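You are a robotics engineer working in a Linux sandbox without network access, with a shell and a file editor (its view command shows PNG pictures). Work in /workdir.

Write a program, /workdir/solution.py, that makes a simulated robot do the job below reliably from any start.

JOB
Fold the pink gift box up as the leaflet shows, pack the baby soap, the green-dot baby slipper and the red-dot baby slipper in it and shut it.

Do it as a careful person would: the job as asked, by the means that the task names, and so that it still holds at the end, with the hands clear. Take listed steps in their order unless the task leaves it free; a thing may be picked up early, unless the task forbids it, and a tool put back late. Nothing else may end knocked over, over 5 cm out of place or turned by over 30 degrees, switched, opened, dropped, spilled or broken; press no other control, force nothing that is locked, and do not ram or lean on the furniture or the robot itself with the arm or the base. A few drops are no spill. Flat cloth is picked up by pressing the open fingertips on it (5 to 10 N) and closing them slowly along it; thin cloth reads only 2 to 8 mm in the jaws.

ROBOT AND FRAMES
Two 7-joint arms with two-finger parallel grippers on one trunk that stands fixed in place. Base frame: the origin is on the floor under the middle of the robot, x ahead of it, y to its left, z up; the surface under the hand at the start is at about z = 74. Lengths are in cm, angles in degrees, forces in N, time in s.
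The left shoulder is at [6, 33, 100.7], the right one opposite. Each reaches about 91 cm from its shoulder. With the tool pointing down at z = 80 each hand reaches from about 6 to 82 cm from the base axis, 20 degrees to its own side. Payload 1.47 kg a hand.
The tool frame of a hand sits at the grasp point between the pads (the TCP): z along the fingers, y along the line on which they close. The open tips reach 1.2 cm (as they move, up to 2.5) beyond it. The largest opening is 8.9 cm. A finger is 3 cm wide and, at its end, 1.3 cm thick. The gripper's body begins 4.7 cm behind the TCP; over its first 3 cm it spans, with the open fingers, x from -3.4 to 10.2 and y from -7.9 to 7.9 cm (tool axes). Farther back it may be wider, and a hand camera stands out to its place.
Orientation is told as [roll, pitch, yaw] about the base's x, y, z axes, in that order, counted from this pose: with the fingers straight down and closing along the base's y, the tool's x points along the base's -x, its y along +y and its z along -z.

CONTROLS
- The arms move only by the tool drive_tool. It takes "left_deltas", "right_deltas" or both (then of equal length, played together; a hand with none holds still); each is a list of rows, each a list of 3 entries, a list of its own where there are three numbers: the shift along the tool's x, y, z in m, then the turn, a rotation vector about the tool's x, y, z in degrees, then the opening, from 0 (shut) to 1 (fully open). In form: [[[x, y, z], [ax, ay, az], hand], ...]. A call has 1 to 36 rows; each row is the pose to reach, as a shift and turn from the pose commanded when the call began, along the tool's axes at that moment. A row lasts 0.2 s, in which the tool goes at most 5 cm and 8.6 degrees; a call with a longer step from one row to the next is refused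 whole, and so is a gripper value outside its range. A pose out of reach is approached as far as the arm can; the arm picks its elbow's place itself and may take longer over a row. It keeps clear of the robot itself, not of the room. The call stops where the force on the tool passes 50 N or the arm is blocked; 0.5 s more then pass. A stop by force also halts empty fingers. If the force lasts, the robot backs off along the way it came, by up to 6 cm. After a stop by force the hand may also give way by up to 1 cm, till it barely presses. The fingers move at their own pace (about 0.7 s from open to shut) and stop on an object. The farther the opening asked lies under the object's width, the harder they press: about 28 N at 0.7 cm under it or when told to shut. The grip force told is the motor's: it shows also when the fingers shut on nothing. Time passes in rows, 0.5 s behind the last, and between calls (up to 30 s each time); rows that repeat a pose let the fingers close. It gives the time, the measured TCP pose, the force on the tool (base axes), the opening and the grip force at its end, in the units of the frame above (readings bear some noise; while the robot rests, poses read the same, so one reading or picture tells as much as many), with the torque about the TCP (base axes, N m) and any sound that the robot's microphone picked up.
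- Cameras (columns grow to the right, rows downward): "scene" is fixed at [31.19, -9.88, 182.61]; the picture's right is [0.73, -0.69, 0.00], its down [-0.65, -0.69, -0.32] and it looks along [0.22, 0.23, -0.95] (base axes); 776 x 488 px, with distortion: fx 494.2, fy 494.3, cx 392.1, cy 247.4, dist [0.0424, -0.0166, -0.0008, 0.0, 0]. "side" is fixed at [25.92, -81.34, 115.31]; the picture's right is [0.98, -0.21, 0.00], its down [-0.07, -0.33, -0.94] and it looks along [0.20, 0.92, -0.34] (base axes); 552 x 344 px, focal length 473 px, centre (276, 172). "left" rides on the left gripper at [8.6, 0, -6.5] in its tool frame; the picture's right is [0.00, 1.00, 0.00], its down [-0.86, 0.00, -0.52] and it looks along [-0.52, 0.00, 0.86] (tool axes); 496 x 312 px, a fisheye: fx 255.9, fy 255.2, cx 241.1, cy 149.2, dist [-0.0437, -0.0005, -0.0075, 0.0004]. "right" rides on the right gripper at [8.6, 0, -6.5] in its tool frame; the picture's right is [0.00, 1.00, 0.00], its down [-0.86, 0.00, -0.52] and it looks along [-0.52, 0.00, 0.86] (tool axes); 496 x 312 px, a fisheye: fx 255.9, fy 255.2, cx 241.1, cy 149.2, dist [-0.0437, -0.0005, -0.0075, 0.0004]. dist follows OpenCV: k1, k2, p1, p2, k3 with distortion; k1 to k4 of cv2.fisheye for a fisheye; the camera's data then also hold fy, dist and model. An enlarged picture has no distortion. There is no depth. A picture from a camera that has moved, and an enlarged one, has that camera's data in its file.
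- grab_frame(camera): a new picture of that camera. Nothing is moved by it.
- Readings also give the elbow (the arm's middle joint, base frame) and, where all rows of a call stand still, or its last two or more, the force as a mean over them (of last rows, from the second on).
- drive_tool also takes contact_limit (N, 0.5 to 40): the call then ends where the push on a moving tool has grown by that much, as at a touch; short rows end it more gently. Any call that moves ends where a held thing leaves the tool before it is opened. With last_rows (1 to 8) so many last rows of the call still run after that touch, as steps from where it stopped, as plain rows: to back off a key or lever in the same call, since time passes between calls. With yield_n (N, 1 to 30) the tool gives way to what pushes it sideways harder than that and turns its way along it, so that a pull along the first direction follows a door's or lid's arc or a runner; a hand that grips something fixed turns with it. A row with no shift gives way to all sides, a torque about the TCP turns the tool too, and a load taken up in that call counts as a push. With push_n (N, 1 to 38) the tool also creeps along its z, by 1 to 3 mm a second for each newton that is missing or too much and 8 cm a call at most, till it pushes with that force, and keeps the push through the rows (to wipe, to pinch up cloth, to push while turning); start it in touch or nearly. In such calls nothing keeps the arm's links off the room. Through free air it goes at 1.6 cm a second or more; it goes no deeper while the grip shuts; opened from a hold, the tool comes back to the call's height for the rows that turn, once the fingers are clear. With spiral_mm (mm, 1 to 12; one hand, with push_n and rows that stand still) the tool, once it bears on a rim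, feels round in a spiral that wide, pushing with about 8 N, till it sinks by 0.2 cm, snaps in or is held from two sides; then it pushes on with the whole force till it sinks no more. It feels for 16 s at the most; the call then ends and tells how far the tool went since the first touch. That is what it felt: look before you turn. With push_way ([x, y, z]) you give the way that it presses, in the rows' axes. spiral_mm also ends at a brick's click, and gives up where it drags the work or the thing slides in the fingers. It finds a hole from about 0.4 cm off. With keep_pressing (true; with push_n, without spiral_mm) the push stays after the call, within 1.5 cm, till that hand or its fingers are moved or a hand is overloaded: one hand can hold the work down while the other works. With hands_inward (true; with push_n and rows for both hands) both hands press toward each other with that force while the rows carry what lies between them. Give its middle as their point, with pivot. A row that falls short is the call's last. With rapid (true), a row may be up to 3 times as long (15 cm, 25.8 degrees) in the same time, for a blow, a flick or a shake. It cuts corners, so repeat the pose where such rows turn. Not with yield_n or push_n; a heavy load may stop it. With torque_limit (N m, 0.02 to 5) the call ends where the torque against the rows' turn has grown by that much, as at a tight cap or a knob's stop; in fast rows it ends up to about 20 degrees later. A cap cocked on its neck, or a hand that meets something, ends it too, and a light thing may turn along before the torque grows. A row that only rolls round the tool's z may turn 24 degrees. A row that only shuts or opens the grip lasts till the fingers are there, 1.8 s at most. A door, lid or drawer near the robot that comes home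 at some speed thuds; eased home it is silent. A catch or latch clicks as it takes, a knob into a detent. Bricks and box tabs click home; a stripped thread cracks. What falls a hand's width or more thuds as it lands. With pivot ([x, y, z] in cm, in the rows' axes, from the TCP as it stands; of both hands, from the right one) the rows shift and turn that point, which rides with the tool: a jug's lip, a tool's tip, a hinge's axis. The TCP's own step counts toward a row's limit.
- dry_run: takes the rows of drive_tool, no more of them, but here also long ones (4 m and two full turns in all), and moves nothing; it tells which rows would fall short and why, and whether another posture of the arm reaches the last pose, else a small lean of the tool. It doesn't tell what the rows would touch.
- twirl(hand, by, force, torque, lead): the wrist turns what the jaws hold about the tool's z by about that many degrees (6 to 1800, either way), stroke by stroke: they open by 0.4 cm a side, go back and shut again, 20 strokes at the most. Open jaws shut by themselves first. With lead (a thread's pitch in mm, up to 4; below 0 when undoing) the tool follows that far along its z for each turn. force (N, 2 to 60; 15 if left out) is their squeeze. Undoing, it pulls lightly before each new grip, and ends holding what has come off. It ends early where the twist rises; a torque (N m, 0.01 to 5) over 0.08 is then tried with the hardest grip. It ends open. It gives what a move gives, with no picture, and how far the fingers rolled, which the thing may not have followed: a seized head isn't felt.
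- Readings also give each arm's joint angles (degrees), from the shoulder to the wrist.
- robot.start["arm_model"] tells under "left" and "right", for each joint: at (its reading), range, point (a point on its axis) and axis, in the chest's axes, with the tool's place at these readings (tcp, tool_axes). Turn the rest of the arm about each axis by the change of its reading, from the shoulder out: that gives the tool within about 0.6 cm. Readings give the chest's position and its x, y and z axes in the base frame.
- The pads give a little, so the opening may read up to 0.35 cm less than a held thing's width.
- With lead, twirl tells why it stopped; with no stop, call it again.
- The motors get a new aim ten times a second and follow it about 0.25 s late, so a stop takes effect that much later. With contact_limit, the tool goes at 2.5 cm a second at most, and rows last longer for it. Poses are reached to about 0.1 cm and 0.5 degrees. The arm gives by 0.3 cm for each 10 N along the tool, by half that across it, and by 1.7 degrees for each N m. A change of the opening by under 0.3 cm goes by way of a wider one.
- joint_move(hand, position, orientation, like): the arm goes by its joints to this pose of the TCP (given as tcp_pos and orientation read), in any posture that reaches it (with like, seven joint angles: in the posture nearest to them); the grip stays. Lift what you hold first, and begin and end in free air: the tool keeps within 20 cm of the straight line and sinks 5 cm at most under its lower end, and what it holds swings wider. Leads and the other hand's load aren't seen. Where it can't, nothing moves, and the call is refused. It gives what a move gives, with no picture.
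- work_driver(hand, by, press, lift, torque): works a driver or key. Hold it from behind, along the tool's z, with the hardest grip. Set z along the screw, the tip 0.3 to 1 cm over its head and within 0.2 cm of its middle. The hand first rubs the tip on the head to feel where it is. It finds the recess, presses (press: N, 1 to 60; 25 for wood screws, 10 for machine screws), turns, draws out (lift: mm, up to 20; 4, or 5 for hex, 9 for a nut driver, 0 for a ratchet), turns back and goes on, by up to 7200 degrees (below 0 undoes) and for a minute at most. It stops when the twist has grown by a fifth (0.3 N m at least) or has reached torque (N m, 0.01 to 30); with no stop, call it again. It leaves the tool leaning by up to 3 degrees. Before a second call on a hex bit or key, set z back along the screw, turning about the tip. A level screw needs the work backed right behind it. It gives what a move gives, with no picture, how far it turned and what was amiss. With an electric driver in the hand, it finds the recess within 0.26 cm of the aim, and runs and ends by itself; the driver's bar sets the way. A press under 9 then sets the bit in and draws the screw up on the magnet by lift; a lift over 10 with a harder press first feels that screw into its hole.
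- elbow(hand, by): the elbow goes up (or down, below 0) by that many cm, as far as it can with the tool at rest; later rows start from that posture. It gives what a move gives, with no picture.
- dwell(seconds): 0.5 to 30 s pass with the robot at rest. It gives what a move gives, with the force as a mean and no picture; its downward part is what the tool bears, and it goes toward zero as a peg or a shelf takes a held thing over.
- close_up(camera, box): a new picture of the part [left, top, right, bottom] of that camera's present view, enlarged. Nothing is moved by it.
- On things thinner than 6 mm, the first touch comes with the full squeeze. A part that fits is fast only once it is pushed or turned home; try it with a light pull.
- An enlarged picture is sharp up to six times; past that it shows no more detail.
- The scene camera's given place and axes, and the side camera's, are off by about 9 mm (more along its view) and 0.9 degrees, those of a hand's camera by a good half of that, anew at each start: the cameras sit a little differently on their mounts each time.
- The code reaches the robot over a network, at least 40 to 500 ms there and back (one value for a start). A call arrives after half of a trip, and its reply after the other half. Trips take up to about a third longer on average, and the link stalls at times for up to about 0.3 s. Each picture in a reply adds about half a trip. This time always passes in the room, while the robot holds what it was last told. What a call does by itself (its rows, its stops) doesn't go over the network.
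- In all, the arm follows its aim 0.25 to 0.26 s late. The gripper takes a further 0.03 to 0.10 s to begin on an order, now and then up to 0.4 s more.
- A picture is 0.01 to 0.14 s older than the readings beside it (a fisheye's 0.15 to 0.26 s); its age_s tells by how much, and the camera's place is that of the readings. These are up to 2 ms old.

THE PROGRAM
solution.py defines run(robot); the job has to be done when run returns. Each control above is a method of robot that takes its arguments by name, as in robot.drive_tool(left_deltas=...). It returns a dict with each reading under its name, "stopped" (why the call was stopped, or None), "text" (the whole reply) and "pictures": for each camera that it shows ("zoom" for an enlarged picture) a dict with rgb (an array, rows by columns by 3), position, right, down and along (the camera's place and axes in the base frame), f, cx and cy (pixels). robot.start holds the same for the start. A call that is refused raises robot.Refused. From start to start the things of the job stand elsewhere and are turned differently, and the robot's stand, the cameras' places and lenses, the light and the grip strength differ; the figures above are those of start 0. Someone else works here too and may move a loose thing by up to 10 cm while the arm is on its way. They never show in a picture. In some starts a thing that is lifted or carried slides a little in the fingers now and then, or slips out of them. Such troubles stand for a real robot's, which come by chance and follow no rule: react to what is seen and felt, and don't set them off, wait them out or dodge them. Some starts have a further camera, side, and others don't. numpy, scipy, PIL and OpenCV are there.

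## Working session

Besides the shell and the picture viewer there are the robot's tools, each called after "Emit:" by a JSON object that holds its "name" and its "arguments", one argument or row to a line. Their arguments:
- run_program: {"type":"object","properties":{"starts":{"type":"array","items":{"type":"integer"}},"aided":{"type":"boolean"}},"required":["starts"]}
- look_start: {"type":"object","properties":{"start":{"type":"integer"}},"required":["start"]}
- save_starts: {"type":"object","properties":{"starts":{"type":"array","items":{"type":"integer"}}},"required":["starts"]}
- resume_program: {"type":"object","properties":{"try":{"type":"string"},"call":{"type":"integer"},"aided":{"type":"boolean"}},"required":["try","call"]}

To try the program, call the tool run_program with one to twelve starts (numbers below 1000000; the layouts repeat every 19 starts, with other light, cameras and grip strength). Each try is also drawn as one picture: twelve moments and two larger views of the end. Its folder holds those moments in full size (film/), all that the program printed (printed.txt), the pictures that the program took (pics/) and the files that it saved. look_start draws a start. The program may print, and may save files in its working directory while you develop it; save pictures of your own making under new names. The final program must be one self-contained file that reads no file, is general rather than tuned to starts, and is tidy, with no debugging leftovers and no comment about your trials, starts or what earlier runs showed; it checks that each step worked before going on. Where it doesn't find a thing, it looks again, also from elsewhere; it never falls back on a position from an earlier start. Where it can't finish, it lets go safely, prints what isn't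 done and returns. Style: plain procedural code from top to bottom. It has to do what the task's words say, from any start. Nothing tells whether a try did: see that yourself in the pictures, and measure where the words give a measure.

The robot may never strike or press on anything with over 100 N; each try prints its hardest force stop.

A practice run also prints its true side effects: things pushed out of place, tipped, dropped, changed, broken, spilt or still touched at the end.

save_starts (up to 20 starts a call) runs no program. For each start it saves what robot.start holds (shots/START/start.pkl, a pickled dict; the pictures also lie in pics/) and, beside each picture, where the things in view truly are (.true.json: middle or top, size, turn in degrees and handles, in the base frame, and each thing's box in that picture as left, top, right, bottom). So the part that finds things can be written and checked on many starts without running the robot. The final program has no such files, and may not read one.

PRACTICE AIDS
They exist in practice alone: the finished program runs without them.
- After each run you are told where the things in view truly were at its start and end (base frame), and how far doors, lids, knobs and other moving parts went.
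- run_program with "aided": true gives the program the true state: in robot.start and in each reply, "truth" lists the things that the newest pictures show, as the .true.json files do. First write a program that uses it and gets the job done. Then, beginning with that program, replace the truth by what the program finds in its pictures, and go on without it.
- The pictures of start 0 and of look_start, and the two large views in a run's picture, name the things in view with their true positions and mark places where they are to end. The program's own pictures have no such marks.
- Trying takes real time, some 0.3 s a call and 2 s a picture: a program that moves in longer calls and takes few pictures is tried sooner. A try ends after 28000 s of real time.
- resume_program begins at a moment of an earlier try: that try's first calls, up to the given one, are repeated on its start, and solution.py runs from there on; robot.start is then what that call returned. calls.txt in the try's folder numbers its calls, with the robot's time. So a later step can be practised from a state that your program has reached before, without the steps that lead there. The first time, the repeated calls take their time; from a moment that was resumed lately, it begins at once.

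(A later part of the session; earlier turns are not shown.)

Emit:
{"name": "run_program", "arguments": {
  "starts": [95,96,97,98,99,101,102,103,107,108,110,112],
  "aided": true
}}

```text
start 95: the program ran to its end; ended at 839 s after 402 calls; force stops 0; side effects: none; picture: runs/071_start95/film.png
truly, at the start (base frame, cm): pink gift box middle [57.2, 3.2, 74.1], turned -174.0 degrees; baby soap middle [55.0, 37.4, 75.2], turned 138.0 degrees; pink gift box inside top [57.2, 2.8, 74.3], turned -174.0 degrees; green-dot baby slipper middle [41.8, 34.3, 75.6], turned 129.0 degrees; red-dot baby slipper middle [39.9, -26.6, 75.6], turned -101.0 degrees; pink gift box right front ear middle [43.1, 10.9, 74.1], turned to -0.0 degrees (shut 90.0, open 0.0); pink gift box right back ear middle [44.9, -7.2, 74.1], turned to 0.0 degrees (shut 90.0, open 0.0); pink gift box right lid wing middle [47.1, -16.3, 74.1], turned to 0.0 degrees (shut 90.0, open 0.0); pink gift box right inner wall middle [36.7, 1.1, 74.1], turned to 0.0 degrees (shut 90.0, open 0.0); pink gift box right wall top middle [40.0, 1.5, 74.1], turned to 0.0 degrees (shut 90.0, open 0.0); pink gift box right outer wall middle [43.4, 1.8, 74.1], turned to 0.0 degrees (shut 90.0, open 0.0); pink gift box front wall middle [56.3, 12.3, 74.1], turned to 0.0 degrees (shut 90.0, open 0.0); pink gift box back wall middle [58.1, -6.0, 74.1], turned to -0.0 degrees (shut 90.0, open 0.0); pink gift box lid middle [59.0, -15.0, 74.1], turned to -0.0 degrees (shut 90.0, open 0.0); pink gift box tuck flap middle [59.8, -23.6, 74.1], turned to -0.0 degrees (shut 90.0, open 0.0); small left-foot black cat slipper middle [43.8, -41.1, 77.0], turned 94.0 degrees
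truly, at the end (base frame, cm): pink gift box middle [48.1, 6.8, 74.1], turned -89.0 degrees; baby soap middle [48.1, 6.9, 75.5], turned 1.0 degrees; pink gift box inside top [48.5, 6.8, 74.3], turned -89.0 degrees; green-dot baby slipper middle [48.1, 12.9, 75.9], turned -88.0 degrees; red-dot baby slipper middle [48.5, 1.1, 75.9], turned 92.0 degrees; pink gift box left wall top middle [47.9, 17.3, 80.3], turned to 79.2 degrees (shut 90.0, open 0.0); pink gift box right wall top middle [48.3, -3.7, 80.3], turned to 87.5 degrees (shut 90.0, open 0.0); pink gift box left outer wall middle [47.9, 17.6, 77.2], turned to 89.6 degrees (shut 90.0, open 0.0); pink gift box left front ear middle [44.4, 17.2, 77.1], turned to 89.5 degrees (shut 90.0, open 0.0); pink gift box left lid wing middle [47.9, 16.5, 77.8], turned to 89.0 degrees (shut 90.0, open 0.0); pink gift box left inner wall middle [47.9, 16.9, 77.4], turned to 100.0 degrees (shut 90.0, open 0.0); pink gift box right front ear middle [44.9, -3.8, 77.1], turned to 89.5 degrees (shut 90.0, open 0.0); pink gift box right outer wall middle [48.3, -4.1, 77.2], turned to 89.6 degrees (shut 90.0, open 0.0); pink gift box right lid wing middle [48.3, -2.9, 77.8], turned to 89.0 degrees (shut 90.0, open 0.0); pink gift box left back ear middle [51.2, 17.4, 77.0], turned to 89.6 degrees (shut 90.0, open 0.0); pink gift box right inner wall middle [48.3, -3.3, 77.3], turned to 91.9 degrees (shut 90.0, open 0.0)
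truly, parts that move: pink gift box right front ear turns from 90 (shut) to 0 (open) degrees: -0 at the start, -19.8 to 139.2 on the way, 89.5 at the end; pink gift box right back ear turns from 90 (shut) to 0 (open) degrees: 0 at the start, -25.5 to 137 on the way, 89.6 at the end; pink gift box right lid wing turns from 90 (shut) to 0 (open) degrees: 0 at the start, -0.1 to 141.6 on the way, 89 at the end; pink gift box right inner wall turns from 90 (shut) to 0 (open) degrees: 0 at the start, 0 to 110.5 on the way, 91.9 at the end; pink gift box right wall top turns from 90 (shut) to 0 (open) degrees: 0 at the start, 0 to 87.5 on the way, 87.5 at the end; pink gift box right outer wall turns from 90 (shut) to 0 (open) degrees: 0 at the start, 0 to 90.4 on the way, 89.6 at the end; pink gift box front wall turns from 90 (shut) to 0 (open) degrees: 0 at the start, -3.9 to 145.1 on the way, 89.1 at the end; pink gift box back wall turns from 90 (shut) to 0 (open) degrees: -0 at the start, -0 to 146.9 on the way, 91.3 at the end
The box is folded, packed and shut.

start 96: the program ran to its end; ended at 721 s after 339 calls; force stops 0; side effects: pressed on wallx+ with the arm or base; picture: runs/071_start96/film.png
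truly, at the start (base frame, cm): pink gift box middle [45.7, -9.4, 74.1], turned 5.0 degrees; baby soap middle [52.4, 27.1, 75.2], turned 67.0 degrees; pink gift box inside top [45.7, -9.0, 74.3], turned 5.0 degrees; green-dot baby slipper middle [26.1, 21.5, 75.6], turned 121.0 degrees; red-dot baby slipper middle [37.4, -32.0, 75.6], turned 85.0 degrees; pink gift box tuck flap middle [43.5, 17.5, 74.1], turned to -0.0 degrees (shut 90.0, open 0.0); pink gift box front wall middle [46.5, -18.5, 74.1], turned to 0.0 degrees (shut 90.0, open 0.0); pink gift box left front ear middle [33.3, -19.5, 74.1], turned to -0.0 degrees (shut 90.0, open 0.0); pink gift box lid middle [44.2, 8.8, 74.1], turned to -0.0 degrees (shut 90.0, open 0.0); pink gift box left lid wing middle [32.3, 7.9, 74.1], turned to 0.0 degrees (shut 90.0, open 0.0); pink gift box left outer wall middle [31.9, -10.5, 74.1], turned to 0.0 degrees (shut 90.0, open 0.0); pink gift box right lid wing middle [56.1, 9.9, 74.1], turned to 0.0 degrees (shut 90.0, open 0.0); pink gift box left wall top middle [28.5, -10.8, 74.1], turned to 0.0 degrees (shut 90.0, open 0.0); pink gift box left inner wall middle [25.2, -11.1, 74.1], turned to 0.0 degrees (shut 90.0, open 0.0); pink gift box right front ear middle [59.6, -17.3, 74.1], turned to -0.0 degrees (shut 90.0, open 0.0); pink gift box back wall middle [44.9, -0.2, 74.1], turned to -0.0 degrees (shut 90.0, open 0.0)
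truly, at the end (base frame, cm): pink gift box middle [46.6, -1.1, 74.1], turned -90.0 degrees; baby soap middle [46.4, -1.1, 75.5], turned 0.0 degrees; pink gift box inside top [47.0, -1.1, 74.3], turned -90.0 degrees; green-dot baby slipper middle [26.1, 21.5, 75.6], turned 121.0 degrees; red-dot baby slipper middle [70.5, -30.5, 75.6], turned 121.0 degrees; pink gift box right lid wing middle [52.9, -13.1, 86.4], turned to -0.1 degrees (shut 90.0, open 0.0); pink gift box right wall top middle [46.5, -11.6, 80.3], turned to 79.8 degrees (shut 90.0, open 0.0); pink gift box right outer wall middle [46.5, -12.0, 77.2], turned to 89.6 degrees (shut 90.0, open 0.0); pink gift box right front ear middle [42.9, -11.6, 77.3], turned to 89.5 degrees (shut 90.0, open 0.0); pink gift box right inner wall middle [46.5, -11.3, 77.4], turned to 99.4 degrees (shut 90.0, open 0.0); pink gift box right back ear middle [50.1, -11.6, 77.2], turned to 89.5 degrees (shut 90.0, open 0.0); pink gift box left wall top middle [46.6, 9.4, 80.3], turned to 80.6 degrees (shut 90.0, open 0.0); pink gift box left front ear middle [42.9, 9.4, 77.3], turned to 89.5 degrees (shut 90.0, open 0.0); pink gift box left lid wing middle [53.1, 10.8, 86.4], turned to -0.2 degrees (shut 90.0, open 0.0); pink gift box tuck flap middle [53.0, -1.1, 94.9], turned to 0.2 degrees (shut 90.0, open 0.0); pink gift box left outer wall middle [46.6, 9.7, 77.2], turned to 89.6 degrees (shut 90.0, open 0.0)
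truly, parts that move: pink gift box tuck flap turns from 90 (shut) to 0 (open) degrees: -0 at the start, -0 to 0.3 on the way, 0.2 at the end; pink gift box front wall turns from 90 (shut) to 0 (open) degrees: 0 at the start, -2.2 to 144 on the way, 84.5 at the end; pink gift box left front ear turns from 90 (shut) to 0 (open) degrees: -0 at the start, -17.1 to 138.8 on the way, 89.5 at the end; pink gift box lid turns from 90 (shut) to 0 (open) degrees: -0 at the start, -0 to 15.9 on the way, 1.9 at the end; pink gift box left lid wing turns from 90 (shut) to 0 (open) degrees: 0 at the start, -0.5 to 0.8 on the way, -0.2 at the end; pink gift box left outer wall turns from 90 (shut) to 0 (open) degrees: 0 at the start, -0.5 to 90.4 on the way, 89.6 at the end; pink gift box right lid wing turns from 90 (shut) to 0 (open) degrees: 0 at the start, -0.8 to 1.5 on the way, -0.1 at the end; pink gift box left wall top turns from 90 (shut) to 0 (open) degrees: 0 at the start, -0.2 to 90.1 on the way, 80.6 at the end
Trying again, as the baby soap is not under the hand.
Trying again, as the left arm was stopped: stopped (left hand): the arm was blocked (forearm on something outside); the commanded pose is now the measured one.
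Stopped, as the left hand was stopped: stopped in row 18 (left hand): the arm was blocked (forearm on something outside); the commanded pose is now the measured one. Not done: pack the green-dot baby slipper; pack the red-dot baby slipper; shut the box.

start 97: the program ran to its end; ended at 108 s after 48 calls; force stops 0; side effects: none; picture: runs/071_start97/film.png
truly, at the start (base frame, cm): pink gift box middle [53.6, 5.8, 74.1], turned -99.0 degrees; baby soap middle [64.2, 40.0, 75.2], turned -30.0 degrees; pink gift box inside top [54.0, 5.7, 74.3], turned -99.0 degrees; green-dot baby slipper middle [51.3, 41.8, 75.6], turned -12.0 degrees; red-dot baby slipper middle [59.0, -25.1, 75.6], turned -81.0 degrees; pink gift box left inner wall middle [56.9, 26.1, 74.1], turned to 0.0 degrees (shut 90.0, open 0.0); pink gift box right front ear middle [42.5, -5.8, 74.1], turned to -0.0 degrees (shut 90.0, open 0.0); pink gift box left wall top middle [56.4, 22.8, 74.1], turned to 0.0 degrees (shut 90.0, open 0.0); pink gift box left front ear middle [46.8, 20.3, 74.1], turned to -0.0 degrees (shut 90.0, open 0.0); pink gift box left outer wall middle [55.8, 19.5, 74.1], turned to 0.0 degrees (shut 90.0, open 0.0); pink gift box right wall top middle [50.8, -11.3, 74.1], turned to 0.0 degrees (shut 90.0, open 0.0); pink gift box right inner wall middle [50.2, -14.6, 74.1], turned to 0.0 degrees (shut 90.0, open 0.0); pink gift box right outer wall middle [51.3, -8.0, 74.1], turned to 0.0 degrees (shut 90.0, open 0.0); pink gift box front wall middle [44.5, 7.2, 74.1], turned to 0.0 degrees (shut 90.0, open 0.0); pink gift box left back ear middle [64.7, 17.4, 74.1], turned to 0.0 degrees (shut 90.0, open 0.0); pink gift box right back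 ear middle [60.4, -8.8, 74.1], turned to 0.0 degrees (shut 90.0, open 0.0)
truly, at the end (base frame, cm): pink gift box middle [51.0, 5.6, 74.2], turned -94.0 degrees; baby soap middle [64.2, 40.0, 75.2], turned -30.0 degrees; pink gift box inside top [51.4, 5.6, 74.3], turned -94.0 degrees; green-dot baby slipper middle [51.3, 41.8, 75.6], turned -12.0 degrees; red-dot baby slipper middle [59.0, -25.1, 75.6], turned -81.0 degrees; pink gift box back wall middle [60.2, 5.0, 74.2], turned to -0.0 degrees (shut 90.0, open 0.0); pink gift box left back ear middle [61.0, 18.2, 74.2], turned to 0.0 degrees (shut 90.0, open 0.0); pink gift box lid middle [69.2, 4.3, 74.2], turned to 0.0 degrees (shut 90.0, open 0.0); pink gift box left lid wing middle [70.2, 16.3, 74.2], turned to 0.0 degrees (shut 90.0, open 0.0); pink gift box left outer wall middle [52.0, 19.5, 74.2], turned to 0.0 degrees (shut 90.0, open 0.0); pink gift box left wall top middle [52.3, 22.9, 74.2], turned to -0.1 degrees (shut 90.0, open 0.0); pink gift box right back ear middle [59.1, -8.2, 74.2], turned to 0.0 degrees (shut 90.0, open 0.0); pink gift box tuck flap middle [77.9, 3.7, 74.2], turned to 0.0 degrees (shut 90.0, open 0.0); pink gift box right lid wing middle [68.5, -7.6, 74.2], turned to 0.0 degrees (shut 90.0, open 0.0); pink gift box front wall middle [41.9, 6.3, 74.2], turned to 0.1 degrees (shut 90.0, open 0.0); pink gift box left inner wall middle [52.5, 26.2, 74.2], turned to 0.1 degrees (shut 90.0, open 0.0)
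truly, parts that move: pink gift box left inner wall turns from 90 (shut) to 0 (open) degrees: 0 at the start, 0 to 0.2 on the way, 0.1 at the end; pink gift box right front ear turns from 90 (shut) to 0 (open) degrees: -0 at the start, -0 to -0 on the way, 0 at the end; pink gift box left wall top turns from 90 (shut) to 0 (open) degrees: 0 at the start, -0.2 to 0 on the way, -0.1 at the end; pink gift box left front ear turns from 90 (shut) to 0 (open) degrees: -0 at the start, -0 to -0 on the way, 0 at the end; pink gift box left outer wall turns from 90 (shut) to 0 (open) degrees: 0 at the start, 0 to 0 on the way, 0 at the end; pink gift box right wall top turns from 90 (shut) to 0 (open) degrees: 0 at the start, -0.2 to 0 on the way, -0.1 at the end; pink gift box right inner wall turns from 90 (shut) to 0 (open) degrees: 0 at the start, 0 to 0.2 on the way, 0.1 at the end; pink gift box right outer wall turns from 90 (shut) to 0 (open) degrees: 0 at the start, 0 to 0 on the way, 0 at the end
Stopped, as the left hand was stopped: row 8 (row 8: the arm is stretched; short by 0.9 cm and 0.0 degrees). Not done: fold the box; pack the baby soap; pack the green-dot baby slipper; pack the red-dot baby slipper; shut the box.

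start 98: the program ran to its end; ended at 1117 s after 469 calls; force stops 2, the hardest at 50 N; side effects: none; picture: runs/071_start98/film.png
truly, at the start (base frame, cm): pink gift box middle [51.9, -2.0, 74.1], turned 124.0 degrees; baby soap middle [72.6, 30.2, 75.2], turned 13.0 degrees; pink gift box inside top [51.6, -2.2, 74.3], turned 124.0 degrees; green-dot baby slipper middle [55.2, 37.7, 75.6], turned 163.0 degrees; red-dot baby slipper middle [52.5, -24.6, 75.6], turned 83.0 degrees; pink gift box right front ear middle [51.9, 14.1, 74.1], turned to -0.0 degrees (shut 90.0, open 0.0); pink gift box right inner wall middle [40.3, 15.0, 74.1], turned to 0.0 degrees (shut 90.0, open 0.0); pink gift box right wall top middle [42.1, 12.3, 74.1], turned to 0.0 degrees (shut 90.0, open 0.0); pink gift box left lid wing middle [43.5, -22.2, 74.1], turned to 0.0 degrees (shut 90.0, open 0.0); pink gift box lid middle [36.8, -12.3, 74.1], turned to -0.0 degrees (shut 90.0, open 0.0); pink gift box back wall middle [44.3, -7.2, 74.1], turned to -0.0 degrees (shut 90.0, open 0.0); pink gift box left back ear middle [51.9, -18.0, 74.1], turned to 0.0 degrees (shut 90.0, open 0.0); pink gift box right outer wall middle [44.0, 9.5, 74.1], turned to 0.0 degrees (shut 90.0, open 0.0); pink gift box tuck flap middle [29.7, -17.2, 74.1], turned to -0.0 degrees (shut 90.0, open 0.0); pink gift box left outer wall middle [59.7, -13.5, 74.1], turned to 0.0 degrees (shut 90.0, open 0.0); small left-foot black cat slipper middle [48.8, -36.1, 77.0], turned 94.0 degrees
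truly, at the end (base frame, cm): pink gift box middle [48.0, 9.7, 74.1], turned -90.0 degrees; baby soap middle [48.1, 9.5, 75.5], turned 179.0 degrees; pink gift box inside top [48.4, 9.7, 74.3], turned -90.0 degrees; green-dot baby slipper middle [48.2, 15.3, 75.9], turned 89.0 degrees; red-dot baby slipper middle [48.1, 3.8, 75.9], turned -91.0 degrees; pink gift box left wall top middle [48.0, 20.2, 80.3], turned to 80.1 degrees (shut 90.0, open 0.0); pink gift box right wall top middle [47.9, -0.8, 80.2], turned to 93.8 degrees (shut 90.0, open 0.0); pink gift box left outer wall middle [48.0, 20.6, 77.2], turned to 89.6 degrees (shut 90.0, open 0.0); pink gift box left lid wing middle [48.0, 19.5, 77.8], turned to 89.0 degrees (shut 90.0, open 0.0); pink gift box left front ear middle [44.6, 20.3, 77.1], turned to 89.5 degrees (shut 90.0, open 0.0); pink gift box left inner wall middle [48.0, 19.9, 77.4], turned to 99.1 degrees (shut 90.0, open 0.0); pink gift box right outer wall middle [47.9, -1.1, 77.2], turned to 89.6 degrees (shut 90.0, open 0.0); pink gift box right front ear middle [44.4, -0.8, 77.1], turned to 89.5 degrees (shut 90.0, open 0.0); pink gift box right lid wing middle [47.9, 0.0, 77.8], turned to 89.0 degrees (shut 90.0, open 0.0); pink gift box left back ear middle [51.4, 20.2, 77.0], turned to 89.6 degrees (shut 90.0, open 0.0); pink gift box right inner wall middle [47.9, -0.4, 77.2], turned to 85.5 degrees (shut 90.0, open 0.0)
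truly, parts that move: pink gift box right front ear turns from 90 (shut) to 0 (open) degrees: -0 at the start, -19.2 to 138.1 on the way, 89.5 at the end; pink gift box right inner wall turns from 90 (shut) to 0 (open) degrees: 0 at the start, 0 to 110 on the way, 85.5 at the end; pink gift box right wall top turns from 90 (shut) to 0 (open) degrees: 0 at the start, -0.1 to 93.8 on the way, 93.8 at the end; pink gift box left lid wing turns from 90 (shut) to 0 (open) degrees: 0 at the start, -0.5 to 150.5 on the way, 89 at the end; pink gift box lid turns from 90 (shut) to 0 (open) degrees: -0 at the start, -2.3 to 91 on the way, 90.9 at the end; pink gift box back wall turns from 90 (shut) to 0 (open) degrees: -0 at the start, -0.1 to 147 on the way, 91.3 at the end; pink gift box left back ear turns from 90 (shut) to 0 (open) degrees: 0 at the start, -25.9 to 145.8 on the way, 89.6 at the end; pink gift box right outer wall turns from 90 (shut) to 0 (open) degrees: 0 at the start, -0.2 to 90.4 on the way, 89.6 at the end
Trying again, as the blank could not be slid: stopped in row 9 (right hand): the force on the tool passed its limit at 50 N (the readings are from after the stop); the commanded pose is now the measured one.
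Trying again, as the blank could not be slid: stopped in row 20 (left hand): the force on the tool passed its limit at 50 N (the readings are from after the stop); the commanded pose is now the measured one.
The box is folded, packed and shut.

start 99: the program ran to its end; ended at 965 s after 407 calls; force stops 0; side effects: none; picture: runs/071_start99/film.png
truly, at the start (base frame, cm): pink gift box middle [54.5, -11.0, 74.1], turned -59.0 degrees; baby soap middle [50.9, 18.3, 75.2], turned 37.0 degrees; pink gift box inside top [54.9, -10.8, 74.3], turned -59.0 degrees; green-dot baby slipper middle [61.6, 36.7, 75.6], turned -42.0 degrees; red-dot baby slipper middle [39.6, -32.1, 75.6], turned -1.0 degrees; pink gift box left inner wall middle [44.0, 6.7, 74.1], turned to 0.0 degrees (shut 90.0, open 0.0); pink gift box left wall top middle [45.7, 3.8, 74.1], turned to 0.0 degrees (shut 90.0, open 0.0); pink gift box left outer wall middle [47.4, 0.9, 74.1], turned to 0.0 degrees (shut 90.0, open 0.0); pink gift box left back ear middle [55.5, 5.0, 74.1], turned to 0.0 degrees (shut 90.0, open 0.0); pink gift box left front ear middle [40.0, -4.3, 74.1], turned to -0.0 degrees (shut 90.0, open 0.0); pink gift box left lid wing middle [64.2, 8.7, 74.1], turned to 0.0 degrees (shut 90.0, open 0.0); pink gift box front wall middle [46.7, -15.7, 74.1], turned to 0.0 degrees (shut 90.0, open 0.0); pink gift box right front ear middle [53.5, -27.0, 74.1], turned to -0.0 degrees (shut 90.0, open 0.0); pink gift box back wall middle [62.5, -6.3, 74.1], turned to -0.0 degrees (shut 90.0, open 0.0); pink gift box right outer wall middle [61.7, -22.9, 74.1], turned to 0.0 degrees (shut 90.0, open 0.0); pink gift box right wall top middle [63.4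, -25.9, 74.1], turned to 0.0 degrees (shut 90.0, open 0.0)
truly, at the end (base frame, cm): pink gift box middle [48.7, 0.9, 74.1], turned -87.0 degrees; baby soap middle [48.7, 1.1, 75.5], turned 2.0 degrees; pink gift box inside top [49.1, 1.0, 74.3], turned -87.0 degrees; green-dot baby slipper middle [48.6, 6.4, 75.9], turned -88.0 degrees; red-dot baby slipper middle [49.2, -4.6, 75.9], turned 93.0 degrees; pink gift box left wall top middle [48.2, 11.5, 80.3], turned to 83.4 degrees (shut 90.0, open 0.0); pink gift box right wall top middle [49.1, -9.6, 80.3], turned to 87.8 degrees (shut 90.0, open 0.0); pink gift box left outer wall middle [48.2, 11.8, 77.2], turned to 89.6 degrees (shut 90.0, open 0.0); pink gift box left front ear middle [44.7, 11.3, 77.1], turned to 89.5 degrees (shut 90.0, open 0.0); pink gift box left lid wing middle [48.2, 10.7, 77.8], turned to 89.0 degrees (shut 90.0, open 0.0); pink gift box left inner wall middle [48.2, 11.1, 77.3], turned to 95.9 degrees (shut 90.0, open 0.0); pink gift box left back ear middle [51.5, 11.6, 77.0], turned to 89.6 degrees (shut 90.0, open 0.0); pink gift box right front ear middle [45.7, -9.7, 77.1], turned to 89.5 degrees (shut 90.0, open 0.0); pink gift box right outer wall middle [49.2, -9.9, 77.2], turned to 89.6 degrees (shut 90.0, open 0.0); pink gift box right lid wing middle [49.1, -8.8, 77.8], turned to 89.0 degrees (shut 90.0, open 0.0); pink gift box right inner wall middle [49.1, -9.2, 77.3], turned to 91.5 degrees (shut 90.0, open 0.0)
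truly, parts that move: pink gift box left inner wall turns from 90 (shut) to 0 (open) degrees: 0 at the start, 0 to 109 on the way, 95.9 at the end; pink gift box left wall top turns from 90 (shut) to 0 (open) degrees: 0 at the start, -0.2 to 96.7 on the way, 83.4 at the end; pink gift box left outer wall turns from 90 (shut) to 0 (open) degrees: 0 at the start, 0 to 90.4 on the way, 89.6 at the end; pink gift box left back ear turns from 90 (shut) to 0 (open) degrees: 0 at the start, -26.5 to 137.4 on the way, 89.6 at the end; pink gift box left front ear turns from 90 (shut) to 0 (open) degrees: -0 at the start, -16 to 140.3 on the way, 89.5 at the end; pink gift box left lid wing turns from 90 (shut) to 0 (open) degrees: 0 at the start, -0.8 to 147.9 on the way, 89 at the end; pink gift box front wall turns from 90 (shut) to 0 (open) degrees: 0 at the start, -2.8 to 143.5 on the way, 89.1 at the end; pink gift box right front ear turns from 90 (shut) to 0 (open) degrees: -0 at the start, -16 to 146.2 on the way, 89.5 at the end
The box is folded, packed and shut.

start 101: the program ran to its end; ended at 1193 s after 473 calls; force stops 0; side effects: none; picture: runs/071_start101/film.png
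truly, at the start (base frame, cm): pink gift box middle [51.0, 5.0, 74.1], turned -124.0 degrees; baby soap middle [59.6, 33.8, 75.2], turned 117.0 degrees; pink gift box inside top [51.3, 4.8, 74.3], turned -124.0 degrees; green-dot baby slipper middle [39.3, 40.3, 75.6], turned 168.0 degrees; red-dot baby slipper middle [46.6, -21.4, 75.6], turned -81.0 degrees; pink gift box right outer wall middle [43.2, -6.5, 74.1], turned to 0.0 degrees (shut 90.0, open 0.0); pink gift box right wall top middle [41.3, -9.4, 74.1], turned to 0.0 degrees (shut 90.0, open 0.0); pink gift box right back ear middle [51.1, -11.0, 74.1], turned to 0.0 degrees (shut 90.0, open 0.0); pink gift box right inner wall middle [39.5, -12.1, 74.1], turned to 0.0 degrees (shut 90.0, open 0.0); pink gift box right front ear middle [36.1, -0.9, 74.1], turned to -0.0 degrees (shut 90.0, open 0.0); pink gift box back wall middle [58.6, -0.1, 74.1], turned to -0.0 degrees (shut 90.0, open 0.0); pink gift box left front ear middle [50.8, 21.1, 74.1], turned to -0.0 degrees (shut 90.0, open 0.0); pink gift box front wall middle [43.3, 10.1, 74.1], turned to 0.0 degrees (shut 90.0, open 0.0); pink gift box right lid wing middle [59.6, -15.1, 74.1], turned to 0.0 degrees (shut 90.0, open 0.0); pink gift box lid middle [66.1, -5.1, 74.1], turned to -0.0 degrees (shut 90.0, open 0.0); pink gift box left inner wall middle [62.4, 22.1, 74.1], turned to 0.0 degrees (shut 90.0, open 0.0)
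truly, at the end (base frame, cm): pink gift box middle [48.3, 11.2, 74.1], turned -88.0 degrees; baby soap middle [48.3, 11.1, 75.5], turned -177.0 degrees; pink gift box inside top [48.7, 11.3, 74.3], turned -88.0 degrees; green-dot baby slipper middle [48.4, 17.3, 75.9], turned 92.0 degrees; red-dot baby slipper middle [48.8, 5.9, 75.9], turned 93.0 degrees; pink gift box left wall top middle [47.9, 21.8, 80.3], turned to 88.0 degrees (shut 90.0, open 0.0); pink gift box right wall top middle [48.7, 0.7, 80.3], turned to 84.2 degrees (shut 90.0, open 0.0); pink gift box left outer wall middle [47.9, 22.1, 77.2], turned to 89.6 degrees (shut 90.0, open 0.0); pink gift box left front ear middle [44.5, 21.6, 77.1], turned to 89.5 degrees (shut 90.0, open 0.0); pink gift box left lid wing middle [47.9, 21.0, 77.8], turned to 89.0 degrees (shut 90.0, open 0.0); pink gift box left inner wall middle [47.9, 21.4, 77.3], turned to 91.3 degrees (shut 90.0, open 0.0); pink gift box right front ear middle [45.2, 0.6, 77.1], turned to 89.5 degrees (shut 90.0, open 0.0); pink gift box right outer wall middle [48.7, 0.4, 77.2], turned to 89.6 degrees (shut 90.0, open 0.0); pink gift box left back ear middle [51.2, 21.9, 77.0], turned to 89.6 degrees (shut 90.0, open 0.0); pink gift box right lid wing middle [48.6, 1.5, 77.8], turned to 89.0 degrees (shut 90.0, open 0.0); pink gift box right inner wall middle [48.7, 1.1, 77.3], turned to 95.1 degrees (shut 90.0, open 0.0)
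truly, parts that move: pink gift box right outer wall turns from 90 (shut) to 0 (open) degrees: 0 at the start, 0 to 90.4 on the way, 89.6 at the end; pink gift box right wall top turns from 90 (shut) to 0 (open) degrees: 0 at the start, -0.2 to 84.6 on the way, 84.2 at the end; pink gift box right back ear turns from 90 (shut) to 0 (open) degrees: 0 at the start, -27.8 to 141.5 on the way, 89.6 at the end; pink gift box right inner wall turns from 90 (shut) to 0 (open) degrees: 0 at the start, 0 to 109.7 on the way, 95.1 at the end; pink gift box right front ear turns from 90 (shut) to 0 (open) degrees: -0 at the start, -17.1 to 141.2 on the way, 89.5 at the end; pink gift box back wall turns from 90 (shut) to 0 (open) degrees: -0 at the start, -0 to 147.9 on the way, 91.3 at the end; pink gift box left front ear turns from 90 (shut) to 0 (open) degrees: -0 at the start, -17.1 to 143.1 on the way, 89.5 at the end; pink gift box front wall turns from 90 (shut) to 0 (open) degrees: 0 at the start, -3.9 to 144 on the way, 89.1 at the end
The box is folded, packed and shut.

start 102: the program ran to its end; ended at 74 s after 40 calls; force stops 0; side effects: none; picture: runs/071_start102/film.png
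truly, at the start (base frame, cm): pink gift box middle [40.3, -2.9, 74.1], turned -80.0 degrees; baby soap middle [54.3, 24.0, 75.2], turned -176.0 degrees; pink gift box inside top [40.7, -2.9, 74.3], turned -80.0 degrees; green-dot baby slipper middle [43.7, 37.6, 75.6], turned 172.0 degrees; red-dot baby slipper middle [26.2, -25.0, 75.6], turned 19.0 degrees; pink gift box left back ear middle [46.9, 11.7, 74.1], turned to 0.0 degrees (shut 90.0, open 0.0); pink gift box left inner wall middle [36.7, 17.4, 74.1], turned to 0.0 degrees (shut 90.0, open 0.0); pink gift box left lid wing middle [56.3, 12.1, 74.1], turned to 0.0 degrees (shut 90.0, open 0.0); pink gift box left wall top middle [37.2, 14.1, 74.1], turned to 0.0 degrees (shut 90.0, open 0.0); pink gift box left outer wall middle [37.8, 10.8, 74.1], turned to 0.0 degrees (shut 90.0, open 0.0); pink gift box right outer wall middle [42.7, -16.6, 74.1], turned to 0.0 degrees (shut 90.0, open 0.0); pink gift box right wall top middle [43.3, -19.9, 74.1], turned to 0.0 degrees (shut 90.0, open 0.0); pink gift box right back ear middle [51.5, -14.4, 74.1], turned to 0.0 degrees (shut 90.0, open 0.0); pink gift box right inner wall middle [43.9, -23.2, 74.1], turned to 0.0 degrees (shut 90.0, open 0.0); pink gift box right front ear middle [33.7, -17.5, 74.1], turned to -0.0 degrees (shut 90.0, open 0.0); pink gift box back wall middle [49.4, -1.3, 74.1], turned to -0.0 degrees (shut 90.0, open 0.0)
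truly, at the end (base frame, cm): pink gift box middle [40.3, -2.9, 74.1], turned -80.0 degrees; baby soap middle [54.3, 24.0, 75.2], turned -176.0 degrees; pink gift box inside top [40.7, -2.9, 74.3], turned -80.0 degrees; green-dot baby slipper middle [43.7, 37.6, 75.6], turned 172.0 degrees; red-dot baby slipper middle [26.2, -25.0, 75.6], turned 19.0 degrees; pink gift box right wall top middle [43.3, -19.9, 74.1], turned to 0.0 degrees (shut 90.0, open 0.0); pink gift box right outer wall middle [42.7, -16.6, 74.1], turned to 0.0 degrees (shut 90.0, open 0.0); pink gift box right inner wall middle [43.9, -23.2, 74.1], turned to 0.0 degrees (shut 90.0, open 0.0); pink gift box right back ear middle [51.5, -14.4, 74.1], turned to 0.0 degrees (shut 90.0, open 0.0); pink gift box left back ear middle [46.9, 11.7, 74.1], turned to 0.0 degrees (shut 90.0, open 0.0); pink gift box left inner wall middle [36.7, 17.4, 74.1], turned to 0.0 degrees (shut 90.0, open 0.0); pink gift box left wall top middle [37.2, 14.1, 74.1], turned to 0.0 degrees (shut 90.0, open 0.0); pink gift box left lid wing middle [56.3, 12.1, 74.1], turned to 0.0 degrees (shut 90.0, open 0.0); pink gift box left outer wall middle [37.8, 10.8, 74.1], turned to 0.0 degrees (shut 90.0, open 0.0); pink gift box right front ear middle [33.7, -17.5, 74.1], turned to -0.0 degrees (shut 90.0, open 0.0); pink gift box right lid wing middle [60.5, -11.5, 74.1], turned to 0.0 degrees (shut 90.0, open 0.0)
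truly, parts that move: pink gift box left back ear turns from 90 (shut) to 0 (open) degrees: 0 at the start, 0 to 0 on the way, 0 at the end; pink gift box left inner wall turns from 90 (shut) to 0 (open) degrees: 0 at the start, 0 to 0 on the way, 0 at the end; pink gift box left lid wing turns from 90 (shut) to 0 (open) degrees: 0 at the start, 0 to 0 on the way, 0 at the end; pink gift box left wall top turns from 90 (shut) to 0 (open) degrees: 0 at the start, 0 to 0 on the way, 0 at the end; pink gift box left outer wall turns from 90 (shut) to 0 (open) degrees: 0 at the start, 0 to 0 on the way, 0 at the end; pink gift box right outer wall turns from 90 (shut) to 0 (open) degrees: 0 at the start, 0 to 0 on the way, 0 at the end; pink gift box right wall top turns from 90 (shut) to 0 (open) degrees: 0 at the start, 0 to 0 on the way, 0 at the end; pink gift box right back ear turns from 90 (shut) to 0 (open) degrees: 0 at the start, 0 to 0 on the way, 0 at the end
Stopped, as the blank, the soap and the two slippers were not all found. Not done: fold the box; pack the baby soap; pack the green-dot baby slipper; pack the red-dot baby slipper; shut the box.

start 103: the program ran to its end; ended at 871 s after 410 calls; force stops 0; side effects: none; picture: runs/071_start103/film.png
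truly, at the start (base frame, cm): pink gift box middle [48.5, -4.7, 74.1], turned -174.0 degrees; baby soap middle [49.2, 13.7, 75.2], turned -133.0 degrees; pink gift box inside top [48.5, -5.1, 74.3], turned -174.0 degrees; green-dot baby slipper middle [49.1, 33.4, 75.6], turned -64.0 degrees; red-dot baby slipper middle [31.7, -34.3, 75.6], turned -93.0 degrees; pink gift box lid middle [50.3, -22.8, 74.1], turned to -0.0 degrees (shut 90.0, open 0.0); pink gift box right lid wing middle [38.5, -24.2, 74.1], turned to 0.0 degrees (shut 90.0, open 0.0); pink gift box back wall middle [49.4, -13.8, 74.1], turned to -0.0 degrees (shut 90.0, open 0.0); pink gift box tuck flap middle [51.2, -31.5, 74.1], turned to -0.0 degrees (shut 90.0, open 0.0); pink gift box right back ear middle [36.2, -15.1, 74.1], turned to 0.0 degrees (shut 90.0, open 0.0); pink gift box left lid wing middle [62.2, -21.7, 74.1], turned to 0.0 degrees (shut 90.0, open 0.0); pink gift box left back ear middle [62.6, -12.3, 74.1], turned to 0.0 degrees (shut 90.0, open 0.0); pink gift box right outer wall middle [34.6, -6.1, 74.1], turned to 0.0 degrees (shut 90.0, open 0.0); pink gift box front wall middle [47.5, 4.5, 74.1], turned to 0.0 degrees (shut 90.0, open 0.0); pink gift box right wall top middle [31.3, -6.5, 74.1], turned to 0.0 degrees (shut 90.0, open 0.0); pink gift box right front ear middle [34.4, 3.0, 74.1], turned to -0.0 degrees (shut 90.0, open 0.0)
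truly, at the end (base frame, cm): pink gift box middle [47.8, 2.0, 74.1], turned -88.0 degrees; baby soap middle [47.9, 2.0, 75.5], turned -178.0 degrees; pink gift box inside top [48.2, 2.1, 74.3], turned -88.0 degrees; green-dot baby slipper middle [47.9, 7.8, 75.9], turned 91.0 degrees; red-dot baby slipper middle [48.3, -3.5, 75.9], turned 95.0 degrees; pink gift box left wall top middle [47.4, 12.6, 80.3], turned to 88.1 degrees (shut 90.0, open 0.0); pink gift box right wall top middle [48.2, -8.5, 80.2], turned to 93.8 degrees (shut 90.0, open 0.0); pink gift box left outer wall middle [47.4, 12.9, 77.2], turned to 89.6 degrees (shut 90.0, open 0.0); pink gift box left front ear middle [43.9, 12.4, 77.1], turned to 89.5 degrees (shut 90.0, open 0.0); pink gift box left lid wing middle [47.4, 11.8, 77.8], turned to 89.0 degrees (shut 90.0, open 0.0); pink gift box left inner wall middle [47.4, 12.2, 77.3], turned to 91.2 degrees (shut 90.0, open 0.0); pink gift box left back ear middle [50.7, 12.7, 77.0], turned to 89.6 degrees (shut 90.0, open 0.0); pink gift box right front ear middle [44.8, -8.6, 77.1], turned to 89.5 degrees (shut 90.0, open 0.0); pink gift box right outer wall middle [48.2, -8.8, 77.2], turned to 89.6 degrees (shut 90.0, open 0.0); pink gift box right lid wing middle [48.2, -7.7, 77.8], turned to 89.0 degrees (shut 90.0, open 0.0); pink gift box right inner wall middle [48.2, -8.1, 77.2], turned to 85.5 degrees (shut 90.0, open 0.0)
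truly, parts that move: pink gift box lid turns from 90 (shut) to 0 (open) degrees: -0 at the start, -0.1 to 91 on the way, 90.9 at the end; pink gift box right lid wing turns from 90 (shut) to 0 (open) degrees: 0 at the start, -0.2 to 139.5 on the way, 89 at the end; pink gift box back wall turns from 90 (shut) to 0 (open) degrees: -0 at the start, -0 to 146.8 on the way, 91.3 at the end; pink gift box tuck flap turns from 90 (shut) to 0 (open) degrees: -0 at the start, -0 to 113 on the way, 88.6 at the end; pink gift box right back ear turns from 90 (shut) to 0 (open) degrees: 0 at the start, -25.4 to 141.9 on the way, 89.5 at the end; pink gift box left lid wing turns from 90 (shut) to 0 (open) degrees: 0 at the start, -0.7 to 149.8 on the way, 89 at the end; pink gift box left back ear turns from 90 (shut) to 0 (open) degrees: 0 at the start, -25.4 to 139.8 on the way, 89.6 at the end; pink gift box right outer wall turns from 90 (shut) to 0 (open) degrees: 0 at the start, 0 to 90.4 on the way, 89.6 at the end
The box is folded, packed and shut.

start 107: the program ran to its end; ended at 1028 s after 446 calls; force stops 0; side effects: none; picture: runs/071_start107/film.png
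truly, at the start (base frame, cm): pink gift box middle [37.9, -3.3, 74.1], turned -63.0 degrees; baby soap middle [33.5, 28.5, 75.2], turned -159.0 degrees; pink gift box inside top [38.2, -3.1, 74.3], turned -63.0 degrees; green-dot baby slipper middle [47.7, 29.6, 75.6], turned -46.0 degrees; red-dot baby slipper middle [35.4, -33.5, 75.6], turned -86.0 degrees; pink gift box right outer wall middle [44.2, -15.6, 74.1], turned to 0.0 degrees (shut 90.0, open 0.0); pink gift box right back ear middle [52.0, -10.9, 74.1], turned to 0.0 degrees (shut 90.0, open 0.0); pink gift box right wall top middle [45.7, -18.6, 74.1], turned to 0.0 degrees (shut 90.0, open 0.0); pink gift box right inner wall middle [47.3, -21.6, 74.1], turned to 0.0 degrees (shut 90.0, open 0.0); pink gift box right front ear middle [35.8, -19.2, 74.1], turned to -0.0 degrees (shut 90.0, open 0.0); pink gift box back wall middle [46.1, 0.9, 74.1], turned to -0.0 degrees (shut 90.0, open 0.0); pink gift box front wall middle [29.7, -7.4, 74.1], turned to 0.0 degrees (shut 90.0, open 0.0); pink gift box right lid wing middle [59.7, -5.5, 74.1], turned to 0.0 degrees (shut 90.0, open 0.0); pink gift box left back ear middle [39.9, 12.7, 74.1], turned to 0.0 degrees (shut 90.0, open 0.0); pink gift box lid middle [54.1, 5.1, 74.1], turned to -0.0 degrees (shut 90.0, open 0.0); pink gift box left lid wing middle [48.8, 15.8, 74.1], turned to 0.0 degrees (shut 90.0, open 0.0)
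truly, at the end (base frame, cm): pink gift box middle [46.5, -0.5, 74.1], turned -90.0 degrees; baby soap middle [33.2, 33.0, 75.2], turned -146.0 degrees; pink gift box inside top [46.9, -0.5, 74.3], turned -90.0 degrees; green-dot baby slipper middle [47.2, 33.3, 75.6], turned -91.0 degrees; red-dot baby slipper middle [35.4, -33.5, 75.6], turned -86.0 degrees; pink gift box right lid wing middle [53.1, -12.5, 86.3], turned to -0.1 degrees (shut 90.0, open 0.0); pink gift box left lid wing middle [53.1, 11.4, 86.3], turned to -0.1 degrees (shut 90.0, open 0.0); pink gift box right wall top middle [46.5, -11.1, 80.3], turned to 87.3 degrees (shut 90.0, open 0.0); pink gift box left wall top middle [46.5, 10.0, 80.3], turned to 90.1 degrees (shut 90.0, open 0.0); pink gift box right outer wall middle [46.5, -11.4, 77.2], turned to 89.5 degrees (shut 90.0, open 0.0); pink gift box left outer wall middle [46.5, 10.3, 77.2], turned to 89.5 degrees (shut 90.0, open 0.0); pink gift box left front ear middle [42.9, 10.0, 77.3], turned to 89.5 degrees (shut 90.0, open 0.0); pink gift box right front ear middle [42.8, -11.1, 77.3], turned to 89.5 degrees (shut 90.0, open 0.0); pink gift box right inner wall middle [46.5, -10.7, 77.3], turned to 92.0 degrees (shut 90.0, open 0.0); pink gift box left inner wall middle [46.5, 9.6, 77.2], turned to 89.2 degrees (shut 90.0, open 0.0); pink gift box right back ear middle [50.1, -11.1, 77.3], turned to 89.5 degrees (shut 90.0, open 0.0)
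truly, parts that move: pink gift box right outer wall turns from 90 (shut) to 0 (open) degrees: 0 at the start, -1.5 to 90.4 on the way, 89.5 at the end; pink gift box right back ear turns from 90 (shut) to 0 (open) degrees: 0 at the start, -25.9 to 143 on the way, 89.5 at the end; pink gift box right wall top turns from 90 (shut) to 0 (open) degrees: 0 at the start, -1.6 to 87.5 on the way, 87.3 at the end; pink gift box right inner wall turns from 90 (shut) to 0 (open) degrees: 0 at the start, -1.4 to 110.3 on the way, 92 at the end; pink gift box right front ear turns from 90 (shut) to 0 (open) degrees: -0 at the start, -15.9 to 142.3 on the way, 89.5 at the end; pink gift box back wall turns from 90 (shut) to 0 (open) degrees: -0 at the start, -0 to 147 on the way, 85.2 at the end; pink gift box front wall turns from 90 (shut) to 0 (open) degrees: 0 at the start, -3.6 to 143.5 on the way, 85.2 at the end; pink gift box right lid wing turns from 90 (shut) to 0 (open) degrees: 0 at the start, -0.4 to 2.1 on the way, -0.1 at the end
Trying again, as the baby soap has slipped in the fingers.
Trying again, as the baby soap has slipped in the fingers.
Trying again, as the baby soap has slipped in the fingers.
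Trying again, as the baby soap has slipped in the fingers.
Stopped, as the baby soap could not be put into the box. Not done: pack the baby soap; pack the green-dot baby slipper; pack the red-dot baby slipper; shut the box.

start 108: the program ran to its end; ended at 1116 s after 466 calls; force stops 0; side effects: none; picture: runs/071_start108/film.png
truly, at the start (base frame, cm): pink gift box middle [40.6, -0.2, 74.1], turned -99.0 degrees; baby soap middle [59.0, 17.7, 75.2], turned 39.0 degrees; pink gift box inside top [41.0, -0.3, 74.3], turned -99.0 degrees; green-dot baby slipper middle [30.0, 30.3, 75.6], turned 163.0 degrees; red-dot baby slipper middle [44.6, -30.7, 75.6], turned 127.0 degrees; pink gift box left wall top middle [43.2, 16.9, 74.1], turned to 0.0 degrees (shut 90.0, open 0.0); pink gift box left outer wall middle [42.7, 13.5, 74.1], turned to 0.0 degrees (shut 90.0, open 0.0); pink gift box left inner wall middle [43.7, 20.2, 74.1], turned to 0.0 degrees (shut 90.0, open 0.0); pink gift box right back ear middle [47.5, -14.7, 74.1], turned to 0.0 degrees (shut 90.0, open 0.0); pink gift box left front ear middle [33.7, 14.3, 74.1], turned to -0.0 degrees (shut 90.0, open 0.0); pink gift box left back ear middle [51.6, 11.5, 74.1], turned to 0.0 degrees (shut 90.0, open 0.0); pink gift box right outer wall middle [38.5, -13.9, 74.1], turned to 0.0 degrees (shut 90.0, open 0.0); pink gift box right wall top middle [37.9, -17.3, 74.1], turned to 0.0 degrees (shut 90.0, open 0.0); pink gift box back wall middle [49.7, -1.6, 74.1], turned to -0.0 degrees (shut 90.0, open 0.0); pink gift box right inner wall middle [37.4, -20.6, 74.1], turned to 0.0 degrees (shut 90.0, open 0.0); pink gift box right lid wing middle [56.9, -14.8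, 74.1], turned to 0.0 degrees (shut 90.0, open 0.0)
truly, at the end (base frame, cm): pink gift box middle [48.1, 0.0, 74.1], turned -89.0 degrees; baby soap middle [48.4, 0.0, 75.5], turned 2.0 degrees; pink gift box inside top [48.5, 0.0, 74.3], turned -89.0 degrees; green-dot baby slipper middle [48.3, 5.6, 75.9], turned 90.0 degrees; red-dot baby slipper middle [48.6, -5.3, 75.9], turned -87.0 degrees; pink gift box left wall top middle [47.9, 10.5, 80.3], turned to 89.4 degrees (shut 90.0, open 0.0); pink gift box right wall top middle [48.4, -10.5, 80.2], turned to 94.9 degrees (shut 90.0, open 0.0); pink gift box left outer wall middle [47.9, 10.8, 77.2], turned to 89.5 degrees (shut 90.0, open 0.0); pink gift box left front ear middle [44.4, 10.4, 77.1], turned to 89.5 degrees (shut 90.0, open 0.0); pink gift box left lid wing middle [47.9, 9.7, 77.8], turned to 89.0 degrees (shut 90.0, open 0.0); pink gift box left inner wall middle [47.9, 10.1, 77.3], turned to 89.9 degrees (shut 90.0, open 0.0); pink gift box right outer wall middle [48.4, -10.9, 77.2], turned to 89.6 degrees (shut 90.0, open 0.0); pink gift box right front ear middle [45.0, -10.6, 77.1], turned to 89.5 degrees (shut 90.0, open 0.0); pink gift box right lid wing middle [48.4, -9.8, 77.8], turned to 87.9 degrees (shut 90.0, open 0.0); pink gift box right inner wall middle [48.4, -10.2, 77.2], turned to 85.5 degrees (shut 90.0, open 0.0); pink gift box left back ear middle [51.2, 10.6, 77.0], turned to 89.6 degrees (shut 90.0, open 0.0)
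truly, parts that move: pink gift box left wall top turns from 90 (shut) to 0 (open) degrees: 0 at the start, -0.2 to 97.6 on the way, 89.4 at the end; pink gift box left outer wall turns from 90 (shut) to 0 (open) degrees: 0 at the start, -0.8 to 90.4 on the way, 89.5 at the end; pink gift box left inner wall turns from 90 (shut) to 0 (open) degrees: 0 at the start, 0 to 109.6 on the way, 89.9 at the end; pink gift box right back ear turns from 90 (shut) to 0 (open) degrees: 0 at the start, -26.6 to 145.3 on the way, 89.5 at the end; pink gift box left front ear turns from 90 (shut) to 0 (open) degrees: -0 at the start, -16.5 to 142.1 on the way, 89.5 at the end; pink gift box left back ear turns from 90 (shut) to 0 (open) degrees: 0 at the start, -26.6 to 137.4 on the way, 89.6 at the end; pink gift box right outer wall turns from 90 (shut) to 0 (open) degrees: 0 at the start, -0.4 to 90.4 on the way, 89.6 at the end; pink gift box right wall top turns from 90 (shut) to 0 (open) degrees: 0 at the start, -1 to 94.9 on the way, 94.9 at the end
Trying again, as the red-dot baby slipper is not under the hand.
Trying again, as the right hand was stopped: stopped in row 5 (right hand): the held thing left the tool; the commanded pose is now the measured one.
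The box is folded, packed and shut.

start 110: the program ran to its end; ended at 928 s after 439 calls; force stops 0; side effects: none; picture: runs/071_start110/film.png
truly, at the start (base frame, cm): pink gift box middle [52.7, -2.0, 74.1], turned -142.0 degrees; baby soap middle [62.8, 23.4, 75.2], turned 124.0 degrees; pink gift box inside top [53.0, -2.3, 74.3], turned -142.0 degrees; green-dot baby slipper middle [46.1, 31.7, 75.6], turned 139.0 degrees; red-dot baby slipper middle [42.0, -31.0, 75.6], turned -82.0 degrees; pink gift box right back ear middle [47.8, -17.2, 74.1], turned to 0.0 degrees (shut 90.0, open 0.0); pink gift box right outer wall middle [41.7, -10.5, 74.1], turned to 0.0 degrees (shut 90.0, open 0.0); pink gift box right wall top middle [39.1, -12.5, 74.1], turned to 0.0 degrees (shut 90.0, open 0.0); pink gift box right inner wall middle [36.4, -14.6, 74.1], turned to 0.0 degrees (shut 90.0, open 0.0); pink gift box right lid wing middle [54.5, -23.8, 74.1], turned to 0.0 degrees (shut 90.0, open 0.0); pink gift box right front ear middle [36.7, -2.9, 74.1], turned to -0.0 degrees (shut 90.0, open 0.0); pink gift box back wall middle [58.4, -9.3, 74.1], turned to -0.0 degrees (shut 90.0, open 0.0); pink gift box front wall middle [47.1, 5.3, 74.1], turned to 0.0 degrees (shut 90.0, open 0.0); pink gift box left front ear middle [57.7, 13.3, 74.1], turned to -0.0 degrees (shut 90.0, open 0.0); pink gift box lid middle [63.9, -16.4, 74.1], turned to -0.0 degrees (shut 90.0, open 0.0); pink gift box left outer wall middle [63.7, 6.5, 74.1], turned to 0.0 degrees (shut 90.0, open 0.0)
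truly, at the end (base frame, cm): pink gift box middle [48.5, 0.9, 74.1], turned -89.0 degrees; baby soap middle [48.9, 1.1, 75.5], turned 1.0 degrees; pink gift box inside top [48.9, 0.9, 74.3], turned -89.0 degrees; green-dot baby slipper middle [48.5, 6.4, 75.9], turned -90.0 degrees; red-dot baby slipper middle [49.0, -4.8, 75.9], turned 90.0 degrees; pink gift box left wall top middle [48.3, 11.4, 80.3], turned to 88.8 degrees (shut 90.0, open 0.0); pink gift box right wall top middle [48.8, -9.7, 80.2], turned to 93.7 degrees (shut 90.0, open 0.0); pink gift box left outer wall middle [48.3, 11.7, 77.2], turned to 89.5 degrees (shut 90.0, open 0.0); pink gift box left front ear middle [44.8, 11.3, 77.1], turned to 89.5 degrees (shut 90.0, open 0.0); pink gift box left lid wing middle [48.3, 10.6, 77.8], turned to 89.0 degrees (shut 90.0, open 0.0); pink gift box left inner wall middle [48.3, 11.0, 77.3], turned to 90.5 degrees (shut 90.0, open 0.0); pink gift box right front ear middle [45.3, -9.7, 77.1], turned to 89.5 degrees (shut 90.0, open 0.0); pink gift box right outer wall middle [48.8, -10.0, 77.2], turned to 89.6 degrees (shut 90.0, open 0.0); pink gift box left back ear middle [51.6, 11.4, 77.0], turned to 89.6 degrees (shut 90.0, open 0.0); pink gift box right lid wing middle [48.7, -8.9, 77.8], turned to 89.0 degrees (shut 90.0, open 0.0); pink gift box right inner wall middle [48.7, -9.3, 77.2], turned to 85.6 degrees (shut 90.0, open 0.0)
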